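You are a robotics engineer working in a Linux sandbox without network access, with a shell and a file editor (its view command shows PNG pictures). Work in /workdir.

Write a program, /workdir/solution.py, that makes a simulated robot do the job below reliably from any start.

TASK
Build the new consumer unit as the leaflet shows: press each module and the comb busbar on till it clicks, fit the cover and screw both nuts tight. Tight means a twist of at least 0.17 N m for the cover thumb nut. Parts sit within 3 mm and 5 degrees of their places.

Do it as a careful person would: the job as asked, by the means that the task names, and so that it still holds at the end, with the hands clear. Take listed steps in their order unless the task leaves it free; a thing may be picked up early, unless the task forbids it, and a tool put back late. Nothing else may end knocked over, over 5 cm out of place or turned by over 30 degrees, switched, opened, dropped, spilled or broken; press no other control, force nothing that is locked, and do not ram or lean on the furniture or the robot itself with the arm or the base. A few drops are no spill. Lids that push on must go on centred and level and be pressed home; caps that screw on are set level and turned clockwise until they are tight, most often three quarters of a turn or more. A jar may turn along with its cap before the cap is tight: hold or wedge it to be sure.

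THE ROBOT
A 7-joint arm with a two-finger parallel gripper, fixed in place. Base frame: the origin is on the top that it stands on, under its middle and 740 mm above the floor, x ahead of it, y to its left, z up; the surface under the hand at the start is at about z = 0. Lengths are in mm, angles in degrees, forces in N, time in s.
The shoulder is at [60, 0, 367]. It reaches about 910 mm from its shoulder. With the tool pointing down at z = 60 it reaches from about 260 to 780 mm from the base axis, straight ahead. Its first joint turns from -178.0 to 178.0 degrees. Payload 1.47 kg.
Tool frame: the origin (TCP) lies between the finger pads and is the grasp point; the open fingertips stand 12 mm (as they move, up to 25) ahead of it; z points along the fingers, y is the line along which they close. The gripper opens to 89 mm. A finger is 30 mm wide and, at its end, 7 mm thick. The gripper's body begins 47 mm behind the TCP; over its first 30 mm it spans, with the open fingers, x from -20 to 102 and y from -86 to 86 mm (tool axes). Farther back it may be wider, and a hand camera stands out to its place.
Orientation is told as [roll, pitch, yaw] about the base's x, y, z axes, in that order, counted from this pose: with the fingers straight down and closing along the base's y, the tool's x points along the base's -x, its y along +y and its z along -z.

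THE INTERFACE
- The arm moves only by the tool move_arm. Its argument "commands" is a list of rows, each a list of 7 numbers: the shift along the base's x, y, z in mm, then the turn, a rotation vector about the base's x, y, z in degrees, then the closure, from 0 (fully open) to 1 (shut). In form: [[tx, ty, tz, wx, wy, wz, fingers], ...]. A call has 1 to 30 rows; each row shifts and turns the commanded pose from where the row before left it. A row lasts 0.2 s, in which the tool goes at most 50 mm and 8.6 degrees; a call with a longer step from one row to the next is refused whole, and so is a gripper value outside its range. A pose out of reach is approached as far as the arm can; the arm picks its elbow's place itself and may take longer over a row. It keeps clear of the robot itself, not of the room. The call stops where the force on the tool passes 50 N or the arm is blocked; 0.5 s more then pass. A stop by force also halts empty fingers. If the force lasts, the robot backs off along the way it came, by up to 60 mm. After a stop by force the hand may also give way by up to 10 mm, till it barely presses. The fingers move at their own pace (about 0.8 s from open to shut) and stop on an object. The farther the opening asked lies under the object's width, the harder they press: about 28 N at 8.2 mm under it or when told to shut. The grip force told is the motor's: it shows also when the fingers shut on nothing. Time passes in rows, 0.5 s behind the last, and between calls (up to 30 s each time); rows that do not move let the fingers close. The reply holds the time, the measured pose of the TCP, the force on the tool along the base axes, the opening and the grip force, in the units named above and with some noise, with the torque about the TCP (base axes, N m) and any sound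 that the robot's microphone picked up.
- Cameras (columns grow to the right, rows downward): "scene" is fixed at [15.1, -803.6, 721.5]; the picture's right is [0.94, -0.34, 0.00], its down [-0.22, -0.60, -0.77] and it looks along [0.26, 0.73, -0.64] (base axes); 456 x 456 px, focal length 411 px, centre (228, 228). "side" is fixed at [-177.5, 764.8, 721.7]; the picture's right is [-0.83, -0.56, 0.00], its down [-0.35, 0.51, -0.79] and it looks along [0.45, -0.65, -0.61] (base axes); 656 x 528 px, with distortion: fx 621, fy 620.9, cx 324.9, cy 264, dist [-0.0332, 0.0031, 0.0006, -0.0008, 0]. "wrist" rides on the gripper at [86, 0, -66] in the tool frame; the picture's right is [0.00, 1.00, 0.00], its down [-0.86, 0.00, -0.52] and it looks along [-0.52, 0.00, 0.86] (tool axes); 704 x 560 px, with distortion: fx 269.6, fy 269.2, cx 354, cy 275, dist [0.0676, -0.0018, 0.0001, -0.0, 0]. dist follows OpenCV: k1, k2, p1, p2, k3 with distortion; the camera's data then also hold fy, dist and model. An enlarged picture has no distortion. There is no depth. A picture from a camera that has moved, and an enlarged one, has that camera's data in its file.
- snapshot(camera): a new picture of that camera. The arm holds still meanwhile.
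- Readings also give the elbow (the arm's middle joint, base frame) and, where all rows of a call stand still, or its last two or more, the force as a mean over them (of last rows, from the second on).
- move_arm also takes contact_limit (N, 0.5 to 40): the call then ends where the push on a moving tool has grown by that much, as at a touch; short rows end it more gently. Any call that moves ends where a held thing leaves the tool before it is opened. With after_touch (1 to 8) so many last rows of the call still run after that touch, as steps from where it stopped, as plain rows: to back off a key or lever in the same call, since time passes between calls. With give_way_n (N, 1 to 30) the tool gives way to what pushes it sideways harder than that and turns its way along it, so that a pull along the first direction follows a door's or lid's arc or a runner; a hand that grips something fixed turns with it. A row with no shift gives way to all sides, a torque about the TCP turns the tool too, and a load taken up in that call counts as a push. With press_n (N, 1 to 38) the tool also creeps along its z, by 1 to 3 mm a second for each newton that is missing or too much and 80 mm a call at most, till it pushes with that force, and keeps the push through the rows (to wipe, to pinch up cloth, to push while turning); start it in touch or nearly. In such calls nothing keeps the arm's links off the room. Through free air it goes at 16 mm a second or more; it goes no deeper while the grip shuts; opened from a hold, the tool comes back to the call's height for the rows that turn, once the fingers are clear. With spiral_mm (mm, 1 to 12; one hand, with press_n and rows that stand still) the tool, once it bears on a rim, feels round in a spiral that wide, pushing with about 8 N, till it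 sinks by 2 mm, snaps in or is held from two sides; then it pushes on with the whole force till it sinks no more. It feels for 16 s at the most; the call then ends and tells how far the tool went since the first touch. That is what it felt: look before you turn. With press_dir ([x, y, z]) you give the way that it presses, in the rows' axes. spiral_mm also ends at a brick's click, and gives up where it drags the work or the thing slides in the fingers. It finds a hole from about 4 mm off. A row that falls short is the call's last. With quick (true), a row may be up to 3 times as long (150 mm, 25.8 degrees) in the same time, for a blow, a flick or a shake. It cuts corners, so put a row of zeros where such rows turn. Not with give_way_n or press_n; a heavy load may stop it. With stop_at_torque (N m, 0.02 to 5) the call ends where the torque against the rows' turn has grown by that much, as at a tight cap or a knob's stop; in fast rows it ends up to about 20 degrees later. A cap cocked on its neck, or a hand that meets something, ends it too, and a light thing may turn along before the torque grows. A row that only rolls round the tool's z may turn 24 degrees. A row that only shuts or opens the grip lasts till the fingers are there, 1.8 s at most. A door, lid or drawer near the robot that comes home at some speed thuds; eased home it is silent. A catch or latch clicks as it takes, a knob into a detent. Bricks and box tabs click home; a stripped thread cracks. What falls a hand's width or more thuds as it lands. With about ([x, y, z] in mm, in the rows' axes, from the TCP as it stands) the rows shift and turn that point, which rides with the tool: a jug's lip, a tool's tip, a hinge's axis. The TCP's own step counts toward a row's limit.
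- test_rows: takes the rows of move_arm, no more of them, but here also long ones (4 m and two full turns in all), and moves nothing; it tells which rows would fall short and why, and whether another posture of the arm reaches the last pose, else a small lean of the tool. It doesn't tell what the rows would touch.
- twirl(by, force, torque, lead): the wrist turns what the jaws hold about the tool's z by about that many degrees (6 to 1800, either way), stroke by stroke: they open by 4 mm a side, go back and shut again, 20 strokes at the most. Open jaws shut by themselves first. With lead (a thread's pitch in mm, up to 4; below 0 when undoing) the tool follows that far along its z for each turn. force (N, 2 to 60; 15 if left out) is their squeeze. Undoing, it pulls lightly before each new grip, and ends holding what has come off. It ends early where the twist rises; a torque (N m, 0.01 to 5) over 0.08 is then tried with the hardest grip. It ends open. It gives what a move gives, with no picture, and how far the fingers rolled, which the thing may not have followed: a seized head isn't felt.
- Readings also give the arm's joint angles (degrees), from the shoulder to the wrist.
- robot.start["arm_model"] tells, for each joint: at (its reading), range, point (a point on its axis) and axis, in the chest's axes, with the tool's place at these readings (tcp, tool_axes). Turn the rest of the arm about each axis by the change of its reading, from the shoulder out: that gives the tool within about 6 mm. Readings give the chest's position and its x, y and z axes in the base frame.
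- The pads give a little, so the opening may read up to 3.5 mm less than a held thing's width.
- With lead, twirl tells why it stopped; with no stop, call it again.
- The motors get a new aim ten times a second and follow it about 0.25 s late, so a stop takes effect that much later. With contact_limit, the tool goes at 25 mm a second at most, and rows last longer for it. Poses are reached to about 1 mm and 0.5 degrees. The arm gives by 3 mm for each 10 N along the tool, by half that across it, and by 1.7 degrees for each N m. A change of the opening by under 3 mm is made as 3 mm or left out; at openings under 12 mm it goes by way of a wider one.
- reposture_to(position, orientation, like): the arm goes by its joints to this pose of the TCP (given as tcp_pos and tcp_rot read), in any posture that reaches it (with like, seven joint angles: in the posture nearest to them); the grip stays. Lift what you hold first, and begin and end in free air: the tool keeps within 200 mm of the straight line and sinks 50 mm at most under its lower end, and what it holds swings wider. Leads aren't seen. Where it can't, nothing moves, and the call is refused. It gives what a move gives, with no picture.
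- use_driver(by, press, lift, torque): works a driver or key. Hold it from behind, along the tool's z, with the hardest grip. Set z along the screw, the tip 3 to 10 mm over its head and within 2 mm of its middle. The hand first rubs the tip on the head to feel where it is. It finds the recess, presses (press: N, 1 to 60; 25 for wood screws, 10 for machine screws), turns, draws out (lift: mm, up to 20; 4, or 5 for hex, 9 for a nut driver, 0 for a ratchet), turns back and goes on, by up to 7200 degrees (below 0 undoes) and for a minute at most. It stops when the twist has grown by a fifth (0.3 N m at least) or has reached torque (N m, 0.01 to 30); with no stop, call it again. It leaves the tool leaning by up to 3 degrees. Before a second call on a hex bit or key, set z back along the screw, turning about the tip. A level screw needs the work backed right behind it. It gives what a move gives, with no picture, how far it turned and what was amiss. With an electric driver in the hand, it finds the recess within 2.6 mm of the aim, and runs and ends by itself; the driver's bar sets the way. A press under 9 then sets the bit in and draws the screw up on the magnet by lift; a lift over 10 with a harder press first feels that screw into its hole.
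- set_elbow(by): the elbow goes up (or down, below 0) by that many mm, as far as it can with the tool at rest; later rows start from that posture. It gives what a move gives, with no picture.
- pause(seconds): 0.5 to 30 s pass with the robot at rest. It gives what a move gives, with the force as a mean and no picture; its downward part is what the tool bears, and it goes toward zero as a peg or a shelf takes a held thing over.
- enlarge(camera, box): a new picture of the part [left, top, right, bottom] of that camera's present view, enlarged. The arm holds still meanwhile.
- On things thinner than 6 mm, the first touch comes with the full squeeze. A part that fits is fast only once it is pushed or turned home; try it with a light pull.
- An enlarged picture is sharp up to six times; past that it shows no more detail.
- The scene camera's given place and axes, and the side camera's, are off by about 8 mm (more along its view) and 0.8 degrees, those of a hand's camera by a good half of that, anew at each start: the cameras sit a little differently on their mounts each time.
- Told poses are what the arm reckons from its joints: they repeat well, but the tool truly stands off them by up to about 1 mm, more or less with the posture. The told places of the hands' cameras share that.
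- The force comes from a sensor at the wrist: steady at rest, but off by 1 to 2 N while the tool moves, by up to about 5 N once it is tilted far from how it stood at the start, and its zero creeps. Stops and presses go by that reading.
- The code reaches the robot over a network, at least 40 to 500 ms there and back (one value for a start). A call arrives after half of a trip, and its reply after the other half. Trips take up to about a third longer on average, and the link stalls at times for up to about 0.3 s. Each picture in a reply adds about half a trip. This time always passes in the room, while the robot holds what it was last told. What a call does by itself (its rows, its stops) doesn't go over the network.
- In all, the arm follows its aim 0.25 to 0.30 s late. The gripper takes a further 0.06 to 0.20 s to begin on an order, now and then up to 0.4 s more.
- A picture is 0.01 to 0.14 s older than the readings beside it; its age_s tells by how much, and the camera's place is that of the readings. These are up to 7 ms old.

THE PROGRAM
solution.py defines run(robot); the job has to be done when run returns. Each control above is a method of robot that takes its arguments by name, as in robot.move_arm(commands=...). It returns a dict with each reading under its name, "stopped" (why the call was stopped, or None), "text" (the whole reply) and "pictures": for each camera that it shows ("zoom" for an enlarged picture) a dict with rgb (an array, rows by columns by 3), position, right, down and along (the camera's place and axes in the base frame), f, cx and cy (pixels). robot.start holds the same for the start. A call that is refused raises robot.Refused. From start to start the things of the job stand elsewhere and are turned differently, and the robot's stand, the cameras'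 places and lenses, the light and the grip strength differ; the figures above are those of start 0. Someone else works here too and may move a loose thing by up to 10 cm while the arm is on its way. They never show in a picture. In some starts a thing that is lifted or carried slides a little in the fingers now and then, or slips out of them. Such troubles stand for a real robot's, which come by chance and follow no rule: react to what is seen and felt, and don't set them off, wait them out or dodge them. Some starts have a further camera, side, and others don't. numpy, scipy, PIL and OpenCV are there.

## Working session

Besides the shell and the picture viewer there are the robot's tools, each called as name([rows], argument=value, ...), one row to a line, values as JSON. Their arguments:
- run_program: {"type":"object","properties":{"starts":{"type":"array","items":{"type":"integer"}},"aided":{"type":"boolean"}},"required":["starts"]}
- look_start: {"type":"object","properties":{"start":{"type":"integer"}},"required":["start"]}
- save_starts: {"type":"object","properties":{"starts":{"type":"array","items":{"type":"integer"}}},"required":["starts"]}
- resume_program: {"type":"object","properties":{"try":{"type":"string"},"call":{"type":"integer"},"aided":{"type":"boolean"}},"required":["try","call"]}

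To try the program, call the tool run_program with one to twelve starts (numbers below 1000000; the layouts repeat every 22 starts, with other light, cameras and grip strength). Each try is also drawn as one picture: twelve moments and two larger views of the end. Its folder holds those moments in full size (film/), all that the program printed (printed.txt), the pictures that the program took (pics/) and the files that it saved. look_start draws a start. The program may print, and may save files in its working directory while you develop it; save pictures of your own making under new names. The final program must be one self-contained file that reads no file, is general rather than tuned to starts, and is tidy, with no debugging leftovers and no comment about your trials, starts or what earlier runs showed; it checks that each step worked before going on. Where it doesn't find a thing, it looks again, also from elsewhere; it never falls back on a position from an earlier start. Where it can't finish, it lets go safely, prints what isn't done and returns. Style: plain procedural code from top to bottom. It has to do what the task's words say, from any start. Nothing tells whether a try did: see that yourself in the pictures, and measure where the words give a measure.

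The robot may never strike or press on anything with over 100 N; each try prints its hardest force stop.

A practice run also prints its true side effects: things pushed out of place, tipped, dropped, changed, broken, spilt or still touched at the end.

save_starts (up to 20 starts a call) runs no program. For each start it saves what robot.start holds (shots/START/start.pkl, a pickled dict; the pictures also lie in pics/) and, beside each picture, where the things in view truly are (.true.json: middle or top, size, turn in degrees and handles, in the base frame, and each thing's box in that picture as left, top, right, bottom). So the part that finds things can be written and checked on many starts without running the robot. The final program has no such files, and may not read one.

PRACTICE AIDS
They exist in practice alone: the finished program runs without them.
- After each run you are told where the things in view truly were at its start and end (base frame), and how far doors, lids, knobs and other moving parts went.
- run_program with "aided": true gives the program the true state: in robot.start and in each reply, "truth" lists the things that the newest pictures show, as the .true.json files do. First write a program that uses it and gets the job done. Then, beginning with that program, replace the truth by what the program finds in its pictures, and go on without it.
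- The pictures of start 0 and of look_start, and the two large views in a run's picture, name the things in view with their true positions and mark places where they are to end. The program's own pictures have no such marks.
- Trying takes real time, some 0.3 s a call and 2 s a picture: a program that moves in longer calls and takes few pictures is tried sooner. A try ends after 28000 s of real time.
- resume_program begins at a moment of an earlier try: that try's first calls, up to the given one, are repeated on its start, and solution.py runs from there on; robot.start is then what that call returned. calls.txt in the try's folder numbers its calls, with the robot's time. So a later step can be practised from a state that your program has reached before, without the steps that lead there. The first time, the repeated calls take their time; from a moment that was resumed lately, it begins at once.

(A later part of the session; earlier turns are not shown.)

```bash
cd /workdir && wc -l src/*.py && cat build.sh
```

```text
   62 src/a_head.py
  188 src/b_models.py
  169 src/c_vision.py
  183 src/d_detect.py
  301 src/e_plan.py
  111 src/f_motion.py
   88 src/g_steps.py
  273 src/h_job.py
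   16 src/y_res.py
   19 src/y_run.py
   58 src/z_dev.py
 1468 total
#!/bin/sh
# build.sh [dev files...] : concatenates the sources into solution.py
cd /workdir; cat src/[a-h]_*.py "$@" > solution.py
```

```bash
cd /workdir && cat src/a_head.py src/b_models.py src/c_vision.py
```

```text
"""Build the consumer unit: eight modules, the comb busbar, the cover and two thumb nuts.

Every part is modelled by coloured boxes and cylinders. The models are found in the hand
camera's pictures, fitted to their edges, and used to plan grasps and clear paths.
Lengths are in mm and angles in degrees; poses are 4 x 4 matrices in the base frame.
"""
import itertools

import cv2
import numpy as np
from scipy.spatial import ConvexHull
from scipy.spatial.transform import Rotation

things = {}   # everything in the room, by name, with its pose once that is known
state = {}    # the robot's last readings and the camera's calibration
SURE = 0.42   # the least score at which a thing counts as seen


# ---------------------------------------------------------------- poses

def rot(x=0.0, y=0.0, z=0.0):
    return Rotation.from_rotvec([x, y, z], degrees=True).as_matrix()


def pose(R=np.eye(3), p=(0, 0, 0)):
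    T = np.eye(4)
    T[:3, :3], T[:3, 3] = R, p
    return T


def shift(x=0.0, y=0.0, z=0.0):
    return pose(p=(x, y, z))


def turn(x=0.0, y=0.0, z=0.0):
    return pose(rot(x, y, z))


def inv(T):
    return np.linalg.inv(T)


def apply(T, points):
    return np.asarray(points, float) @ T[:3, :3].T + T[:3, 3]


def unit(v):
    return v / np.maximum(np.linalg.norm(v, axis=-1, keepdims=True), 1e-9)


def rotvec(R):
    return Rotation.from_matrix(R).as_rotvec(degrees=True)


def apart(A, B):
    """Distance and angle between two poses."""
    return np.linalg.norm(A[:3, 3] - B[:3, 3]), np.linalg.norm(rotvec(A[:3, :3] @ B[:3, :3].T))


def heading(T):
    return np.degrees(np.arctan2(T[1, 0], T[0, 0]))


# ---------------------------------------------------------------- models

BLANK = 'blanking module'
# Along the rail: each module's place, its ways and its toggle's colour.
MODULES = {'isolator': (-72, 2, 'red'), 'earth leakage breaker': (-36, 2, 'black'), 'purple breaker': (-9, 1, 'purple'),
           'blue breaker': (9, 1, 'blue'), 'orange breaker': (27, 1, 'orange'), 'yellow breaker': (45, 1, 'yellow'),
           'green breaker': (63, 1, 'green'), BLANK: (81, 1, None)}
NUTS = {'left nut': -113, 'right nut': 113}
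PAINTS = {'wood': (128, 107, 85), 'pine': (165, 137, 102), 'groove': (70, 55, 40), 'white': (178, 177, 177), 'black': (50, 50, 52), 'slate': (76, 77, 83),
          'grey': (124, 128, 134), 'brass': (175, 145, 75), 'copper': (125, 75, 55), 'handle': (85, 108, 133),
          'red': (185, 75, 75), 'purple': (112, 82, 150), 'blue': (75, 108, 180), 'orange': (190, 112, 62),
          'yellow': (210, 195, 80), 'green': (68, 122, 82)}
PAINT = {name: i for i, name in enumerate(PAINTS)}
RGB = np.array(list(PAINTS.values()), float)


def box(x, y, z, paint='white', round_=False):
    """One row of a shape. A range is (from, to), or one number for plus and minus that."""
    x, y, z = (sorted(r) if np.ndim(r) else (-r, r) for r in (x, y, z))
    return np.array([x[0], y[0], z[0], x[1], y[1], z[1], PAINT[paint], round_], float)


def disc(x, y, radius, z, paint):
    return box((x - radius, x + radius), (y - radius, y + radius), z, paint, True)


def module_shape(ways, colour):
    half = 9 * ways - 0.2
    body = 'white' if colour else 'grey'
    rows = [box(half, 43, (5, 45.9), body), box(half, (-43, -18.2), (0, 5), body), box(half, (18.2, 43), (0, 5), body),
            box(half, 22.5, (45.9, 65.8), body)]
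    if colour:
        rows += [box(half - 2.3, (-15.2, -4.8), (65.8, 74.1), colour), box(half - 0.6, (12, 21), (65.8, 66.1), colour),
                 box(half - 1.6, (-22.8, -22.5), (52.2, 63.3), colour)]
        for x in 18 * np.arange(ways) - 9 * (ways - 1):
            rows += [box((x - 4.4, x + 4.4), (-36.5, -33.3), (45.9, 46), 'black'), disc(x, 33, 4, (45.9, 46), 'grey'),
                     box((x - 4.5, x + 4.5), (-43.2, -43), (2, 7), 'black')]
    return np.array(rows)


def unit_shape():
    rows = [box(154, 94, (0, 18), 'wood'), box(130, 73.9, (18, 25.8), 'white'), box(91, 17.5, (25.8, 33.5), 'white')]
    rows += [box((x - 5.5, x + 5.5), 2.5, (33.5, 33.6), 'slate') for x in np.arange(-81, 82, 18)]
    for s, colour in ((-1, 'blue'), (1, 'green')):
        rows += [box(126.4, (67 * s, 70.3 * s), (25.8, 37), 'white'), box((123 * s, 126.4 * s), 70.3, (25.8, 37), 'white'),
                 box((90.8 * s, 97.7 * s), 15.8, (25.8, 51), 'slate'),
                 disc(113 * s, 0, 7, (25.8, 88.8), 'white'), disc(113 * s, 0, 3, (88.8, 103), 'white'),
                 box((13 * s, 87 * s), (53.8, 62.3), (25.8, 33.5), colour),
                 box((15.2 * s, 84.9 * s), (56, 61), (33.5, 40.3), 'brass'),
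                 disc(143 * s, 83, 7.2, (18, 18.4), 'white'), disc(143 * s, -83, 7.2, (18, 18.4), 'white')]
    return np.array(rows)


def cover_shape():
    rows = [box(85.5, (38.1, 53.8), (66.6, 81.2), 'handle')]
    for s in (-1, 1):
        rows += [box(129.4, (23.2 * s, 73.4 * s), (63, 66.6), 'white'), box((91 * s, 129.4 * s), 23.2, (63, 66.6), 'white'),
                 box(129.4, (71 * s, 73.4 * s), (0, 63), 'white'), box((127 * s, 129.4 * s), 71, (0, 63), 'white'),
                 disc(113 * s, 0, 3.9, (66.8, 67), 'black')]
    edges = [-90, -54, -18, 0, 18, 36, 54, 72, 90]
    paints = ['red', 'black', 'purple', 'blue', 'orange', 'yellow', 'green', 'grey']
    rows += [box((a + 1.45, b - 1.45), (-44.4, -31), (67.2, 67.5), p) for a, b, p in zip(edges, edges[1:], paints)]
    return np.array(rows)


def busbar_shape():
    rows = [box(52.8, 5.75, (8.3, 12.7), 'slate'), box(7.8, (-15.6, 3.9), (8.3, 22.3), 'slate')]
    return np.array(rows + [box((x - 3, x + 3), 0.55, (0, 8.3), 'copper') for x in np.arange(-45, 46, 18)])


def nut_shape():
    return np.array([disc(0, 0, 12.5, (7.6, 20.2), 'black'), disc(0, 0, 8.2, (0, 7.6), 'brass')])


def fingertip(gap):
    """How far the fingertips stand ahead of the TCP."""
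    return np.sqrt(55 ** 2 - (gap / 2 - 8.9) ** 2) - 30


def hand_shape(gap):
    """The gripper in its tool frame; the last two rows are the camera and its strut."""
    finger = [(15, (0, 7.5), (-40, 0)), (9, (7, 13), (-40, -8)), (14.5, (0, 20), (-56, -37)),
              (7.5, (12, 36), (-72, -50)), (7.5, (20, 42), (-100, -66))]
    rows = [box(x, s * (gap / 2 + np.array(y)), fingertip(gap) + np.array(z), 'black') for x, y, z in finger for s in (-1, 1)]
    return np.array(rows + [box((-24, 31), 52, (-80, -46), 'white'), box(38, 52, (-185, -80), 'white'),
                            box((-56, -30), 17, (-120, -82), 'black'), box((70, 106), 14, (-100, -63), 'black'),
                            box((37, 80), 6, (-125, -88), 'black')])


def bounds(shape):
    return np.array([shape[:, :3].min(0), shape[:, 3:6].max(0)])


def corners(shape):
    return np.vstack([shape[:, list(columns)] for columns in itertools.product((0, 3), (1, 4), (2, 5))])


def middle(thing):
    return apply(thing['pose'], bounds(thing['shape']).mean(0))


def size_of(thing):
    return np.ptp(bounds(thing['shape']), axis=0).max()


def solid_rows(shape):
    return shape[(shape[:, 3:6] - shape[:, :3]).min(1) > 0.6]


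def resting_poses(shape):
    """The poses in which a shape lies still on a level top, its middle over the origin; the steadiest first."""
    solid = solid_rows(shape)
    points = corners(solid)
    weight = np.average((solid[:, :3] + solid[:, 3:6]) / 2, 0, np.prod(solid[:, 3:6] - solid[:, :3], 1))
    rests = []
    for normal in np.unique(ConvexHull(points).equations[:, :3].round(6) + 0.0, axis=0):
        R = Rotation.align_vectors([[0, 0, -1]], [normal])[0].as_matrix()
        around = (points - weight) @ R.T
        height = -around[:, 2].min()
        margin = -ConvexHull(around[around[:, 2] < 0.01 - height, :2]).equations[:, 2].max()
        if margin > 0.1 * height:
            centre = R @ bounds(shape).mean(0)
            rests.append((margin / height, pose(R, (-centre[0], -centre[1], height - (R @ weight)[2]))))
    return [T for _, T in sorted(rests, key=lambda rest: -rest[0])]


def make_thing(name, shape, paint, rests=None, solid=None):
    return {'name': name, 'shape': shape, 'paint': PAINT[paint], 'pose': None, 'opaque': True,
            'solid': solid_rows(shape) if solid is None else solid, 'rests': rests or resting_poses(shape)}


def make_parts():
    """The things to look for, by name. Modules may also stand in a slotted stand, the busbar in a grooved block."""
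    raised = shift(z=8)
    sheet = np.array([box(210, (0, 306), (-3, 0), 'white')])
    prop = np.array([box(210, y, z, 'white') for y, z in (((0, 306), (-40, 0)), ((20, 250), (-100, 0)), ((50, 190), (-170, 0)))])
    block = np.array([box(60, (-25, 3), (0, 16), 'pine'), box(60, (3, 7.5), (0, 15.8), 'groove'), box(60, (7.5, 25), (0, 16), 'pine')])
    parts = [make_thing('unit', unit_shape(), 'white', [shift()]),
             make_thing('leaflet', sheet, 'white', [shift(y=-78, z=2) @ turn(x=59.2)], prop),
             make_thing('cover', cover_shape(), 'white', [shift()])]
    for name, (_, ways, colour) in MODULES.items():
        shape = module_shape(ways, colour)
        parts.append(make_thing(name, shape, 'white' if colour else 'grey', [raised] + resting_poses(shape)))
    parts.append(make_thing('block', block, 'pine', [shift()]))
    parts.append(make_thing('busbar', busbar_shape(), 'slate', [raised] + resting_poses(busbar_shape())))
    for name in NUTS:
        parts.append(make_thing(name, nut_shape(), 'black', [shift(), shift(z=20.2) @ turn(x=180), shift(y=10, z=12.5) @ turn(x=90)]))
    return {part['name']: part for part in parts}


def add_fixture(name, rows, T=np.eye(4), opaque=True):
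    """Add something to keep clear of. One that isn't opaque is a mere zone, which hides nothing in a picture."""
    things[name] = {'name': name, 'shape': np.array(rows), 'solid': np.array(rows), 'pose': T, 'opaque': opaque}


def obstacles(*skipped):
    return [thing for thing in things.values() if thing['pose'] is not None and not any(thing is other for other in skipped)]


def scenery(*skipped):
    return [thing for thing in obstacles(*skipped) if thing['opaque']]


def clearance(shape, poses, things, limit=40.0):
    """The least gap between a shape and the things, for each pose of the shape; limit where it is wider."""
    poses = np.reshape(poses, (-1, 4, 4))
    gaps = np.full(len(poses), limit)
    half = (shape[:, 3:6] - shape[:, :3]) / 2
    centres = np.einsum('pij,nj->pni', poses[:, :3, :3], shape[:, :3] + half) + poses[:, None, :3, 3]
    for thing in things:
        R, solid = thing['pose'][:3, :3], thing['solid']
        local, (low, high) = (centres - thing['pose'][:3, 3]) @ R, bounds(solid)
        p, n = np.nonzero(np.linalg.norm(local - local.clip(low, high), axis=2) - np.linalg.norm(half, axis=1) < gaps[:, None])
        size = (solid[:, 3:6] - solid[:, :3]) / 2
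        between = local[p, n][:, None] - solid[:, :3] - size
        rough = np.linalg.norm(np.maximum(np.abs(between) - size, 0), axis=2) - np.linalg.norm(half[n], axis=1)[:, None]
        k, m = np.nonzero(rough < gaps[p, None])
        if len(k):
            own = poses[:, :3, :3].transpose(0, 2, 1) @ R
            crossed = unit(np.cross(own[:, :, None], np.eye(3)) + 1e-6).reshape(-1, 9, 3)
            axes = np.concatenate([own, np.broadcast_to(np.eye(3), own.shape), crossed], 1)
            spans, axes = np.abs(axes @ own.transpose(0, 2, 1))[p[k]], axes[p[k]]
            gap = (np.abs(axes @ between[k, m, :, None]) - np.abs(axes) @ size[m, :, None] - spans @ half[n[k], :, None])
            np.minimum.at(gaps, p[k], gap.max(1)[:, 0])
    return gaps



# ---------------------------------------------------------------- pictures and edge fitting

def cast(shape, origin, rays):
    """Where rays first meet a shape: distance (inf for a miss) and row."""
    rays = np.where(np.abs(rays) < 1e-9, 1e-9, rays)[:, None]
    a, b = (shape[:, :3] - origin) / rays, (shape[:, 3:6] - origin) / rays
    near, far = np.minimum(a, b), np.maximum(a, b)
    for i in np.flatnonzero(shape[:, 7]):
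        centre, radius = (shape[i, :2] + shape[i, 3:5]) / 2 - origin[:2], (shape[i, 3] - shape[i, 0]) / 2
        flat = rays[:, 0, :2]
        square = (flat ** 2).sum(1)
        middle = flat @ centre / square
        spread = middle ** 2 - (centre @ centre - radius ** 2) / square
        root = np.sqrt(np.abs(spread)) * np.sign(spread)
        near[:, i, :2], far[:, i, :2] = (middle - root)[:, None], (middle + root)[:, None]
    near, far = near.max(2), far.min(2)
    near[(near >= far) | (near < 0)] = np.inf
    return near.min(1), near.argmin(1)


def trace(things, origin, rays):
    """Distance, paint and index of the first thing on each ray; wood and -1 where there is none."""
    depth, paint, owner = np.full(len(rays), np.inf), np.zeros(len(rays), int), np.full(len(rays), -1)
    for k, thing in enumerate(things):
        shape, T = thing['shape'], thing['pose']
        low, high = shape[:, :3].min(0), shape[:, 3:6].max(0)
        centre = apply(T, (low + high) / 2) - origin
        close = np.flatnonzero(centre @ centre - (rays @ centre) ** 2 < ((high - low) ** 2).sum() / 4)
        if len(close):
            d, row = cast(shape, apply(inv(T), origin), rays[close] @ T[:3, :3])
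            hit = d < depth[close]
            depth[close[hit]], paint[close[hit]], owner[close[hit]] = d[hit], shape[row[hit], 6], k
    return depth, paint, owner


def project(K, camera, points):
    local = (points - camera[:3, 3]) @ camera[:3, :3]
    return local[..., :2] / np.maximum(local[..., 2:], 1e-3) * K[[0, 1], [0, 1]] + K[:2, 2]


def outline(shape, eye, step):
    """Points along a shape's edges with their directions and rows; eye sets the cylinders' flanks."""
    points, tangents, rows = [], [], []

    def line(a, b, row):
        length = np.linalg.norm(b - a)
        if length > 1.5:
            n = int(np.clip(length / step, 2, 30))
            points.append(a + (b - a) * ((np.arange(n) + 0.8) / (n + 0.6))[:, None])
            tangents.append(np.tile((b - a) / length, (n, 1)))
            rows.append(np.full(n, row))

    for row, entry in enumerate(shape):
        ends = entry[:6].reshape(2, 3)
        faces = [(0, 1) if size > 0.5 else (1,) for size in ends[1] - ends[0]]
        if entry[7]:
            centre, radius = ends.mean(0)[:2], (ends[1, 0] - ends[0, 0]) / 2
            angles = np.linspace(0, 2 * np.pi, max(10, int(6 * radius / step)), endpoint=False)
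            c, s = np.cos(angles), np.sin(angles)
            for z in ends[faces[2], 2]:
                points.append(np.c_[centre[0] + radius * c, centre[1] + radius * s, 0 * c + z])
                tangents.append(np.c_[-s, c, 0 * c])
                rows.append(np.full(len(c), row))
            away = eye[:2] - centre
            if np.linalg.norm(away) > radius:
                for sign in (-1, 1):
                    angle = np.arctan2(away[1], away[0]) + sign * np.arccos(radius / np.linalg.norm(away))
                    flank = centre + radius * np.array([np.cos(angle), np.sin(angle)])
                    line(np.r_[flank, ends[0, 2]], np.r_[flank, ends[1, 2]], row)
            continue
        for axis in range(3):
            for corner in itertools.product(*[(0,) if k == axis else faces[k] for k in range(3)]):
                a = ends[corner, [0, 1, 2]]
                b = a.copy()
                b[axis] = ends[1, axis]
                line(a, b, row)
    return np.vstack(points), np.vstack(tangents), np.concatenate(rows)


def visible_edges(view, camera, shape, T, others, step):
    """The model's edge points that show in a view, with the change of colour expected across each."""
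    eye = camera[:3, 3]
    local, tangent, rows = outline(shape, apply(inv(T), eye), step)
    points, tangent = apply(T, local), tangent @ T[:3, :3].T
    uv = project(view['K'], camera, points)
    height, width = view['image'].shape[:2]
    across = np.cross(unit(points - eye), tangent)
    keep = ((uv > 4).all(1) & (uv < (width - 5, height - 5)).all(1) & (np.linalg.norm(across, axis=1) > 0.25))
    local, points, tangent, rows, across = local[keep], points[keep], tangent[keep], rows[keep], unit(across[keep])
    distance = np.linalg.norm(points - eye, axis=1)
    aside = np.maximum(0.3, 0.8 * distance / view['K'][0, 0])[:, None] * across
    things = [{'shape': shape, 'pose': T}] + others
    (d0, p0, o0), (d1, p1, o1) = (trace(things, eye, unit(points + s * aside - eye)) for s in (-1, 1))
    slack = 1 + 6 * np.linalg.norm(aside, axis=1)
    keep = (p0 != p1) & (np.abs(np.minimum(d0, d1) - distance) < slack) & (np.where(d0 < d1, o0, o1) == 0)
    change = RGB[p1] - RGB[p0]
    change = unit(change - 0.75 * change.mean(1, keepdims=True))
    return local[keep], tangent[keep] @ T[:3, :3], change[keep], rows[keep]


def match_edges(view, camera, T, edges, reach):
    """Search across each edge point for the expected change of colour, up to reach mm either way.

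    Gives each point's pixel normal, the offset found along it in pixels, and that find's strength.
    """
    K, (local, tangent, change) = view['K'], edges[:3]
    points = apply(T, local)
    uv = project(K, camera, points)
    along = unit(project(K, camera, points + 0.1 * tangent @ T[:3, :3].T) - uv)
    normal = np.c_[-along[:, 1], along[:, 0]]
    pixel = np.linalg.norm(points - camera[:3, 3], axis=1) / K[0, 0]
    stride = np.maximum(0.5, reach / pixel / 10)
    offsets = stride[:, None] * np.arange(-12, 13)
    profile = 0
    for slide in (-1.5, 0, 1.5):
        at = ((uv + slide * along)[:, None] + offsets[..., None] * normal[:, None]).astype(np.float32)
        colours = cv2.remap(view['image'], at[..., 0], at[..., 1], cv2.INTER_LINEAR, borderMode=cv2.BORDER_REPLICATE)
        profile = profile + (colours * change[:, None]).sum(2) / 3
    slope = profile[:, 3:-1] - profile[:, 1:-3] + 0.5 * (profile[:, 4:] - profile[:, :-4])
    best = 1 + np.argmax((slope * np.exp(-0.5 * (np.arange(-10, 11) / 8) ** 2))[:, 1:-1], 1)
    every = np.arange(len(best))
    for _ in range(2):
        best = np.clip(best + np.argmax([slope[every, best + k] for k in (-1, 0, 1)], 0) - 1, 1, 19)
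    a, b, c = (slope[every, best + k] for k in (-1, 0, 1))
    fraction = np.clip(0.5 * (a - c) / np.minimum(a - 2 * b + c, -1e-6), -1, 1)
    return normal, (best - 10 + fraction) * stride, np.where((b >= a) & (b >= c), b, 0), pixel


def camera_of(view):
    return view['told'] @ state['mount']


def fit(thing, views, others, slack, reaches, axes=np.eye(3), mount_slack=(1e-4, 1e-4)):
    """Move a thing onto its edges in the views. Gives its pose, the share of edges found, and the camera's mount.

    slack: how far it may shift along and turn about the given axes. mount_slack frees the camera's mount as well.
    """
    shape, start, centre = thing['shape'], thing['pose'], middle(thing)
    step = max(2.0, size_of(thing) / 50)
    prior = np.diag(np.r_[slack, np.repeat(mount_slack, 3), np.full(3 * len(views), 0.3)] ** -2.0)
    x, edges = np.zeros(len(prior)), {}
    for n, reach in enumerate(list(reaches) + [reaches[-1]]):
        T = pose(rot(*axes @ x[3:6]), centre + axes @ x[:3]) @ shift(*-centre) @ start
        mount = state['mount'] @ pose(rot(*x[9:12]), x[6:9])
        H, g, found = prior.copy(), -prior @ x, [np.zeros(1)]
        for i, view in enumerate(views):
            camera = shift(*x[12 + 3 * i:15 + 3 * i]) @ view['told'] @ mount
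            if n % 3 == 0:
                edges[i] = visible_edges(view, camera, shape, T, others + view['hand'], step)
            if not len(edges[i][0]):
                continue
            normal, offset, strength, pixel = match_edges(view, camera, T, edges[i], reach)
            points = apply(T, edges[i][0])
            local = apply(inv(camera), points)
            seen = np.c_[normal, -(normal * local[:, :2]).sum(1) / local[:, 2]] / unit(local)[:, 2:]
            across = seen @ camera[:3, :3].T
            J = np.zeros((len(points), len(x)))
            J[:, :3], J[:, 3:6] = across @ axes, np.radians(np.cross(points - centre, across)) @ axes
            J[:, 6:9], J[:, 9:12], J[:, 12 + 3 * i:15 + 3 * i] = -seen, -np.radians(np.cross(local, seen)), -across
            error, noise = offset * pixel, 0.4 + 0.5 * pixel
            weight = np.clip((strength - 3) / 20, 0, 1) / (1 + (error / (0.3 * (reach + pixel))) ** 2) / noise ** 2
            H += J.T @ (J * weight[:, None])
            g += J.T @ (weight * error)
            found.append((strength > 5) & (np.abs(error) < noise))
        x += np.linalg.solve(H, g)
    return T, np.concatenate(found).mean(), mount
```

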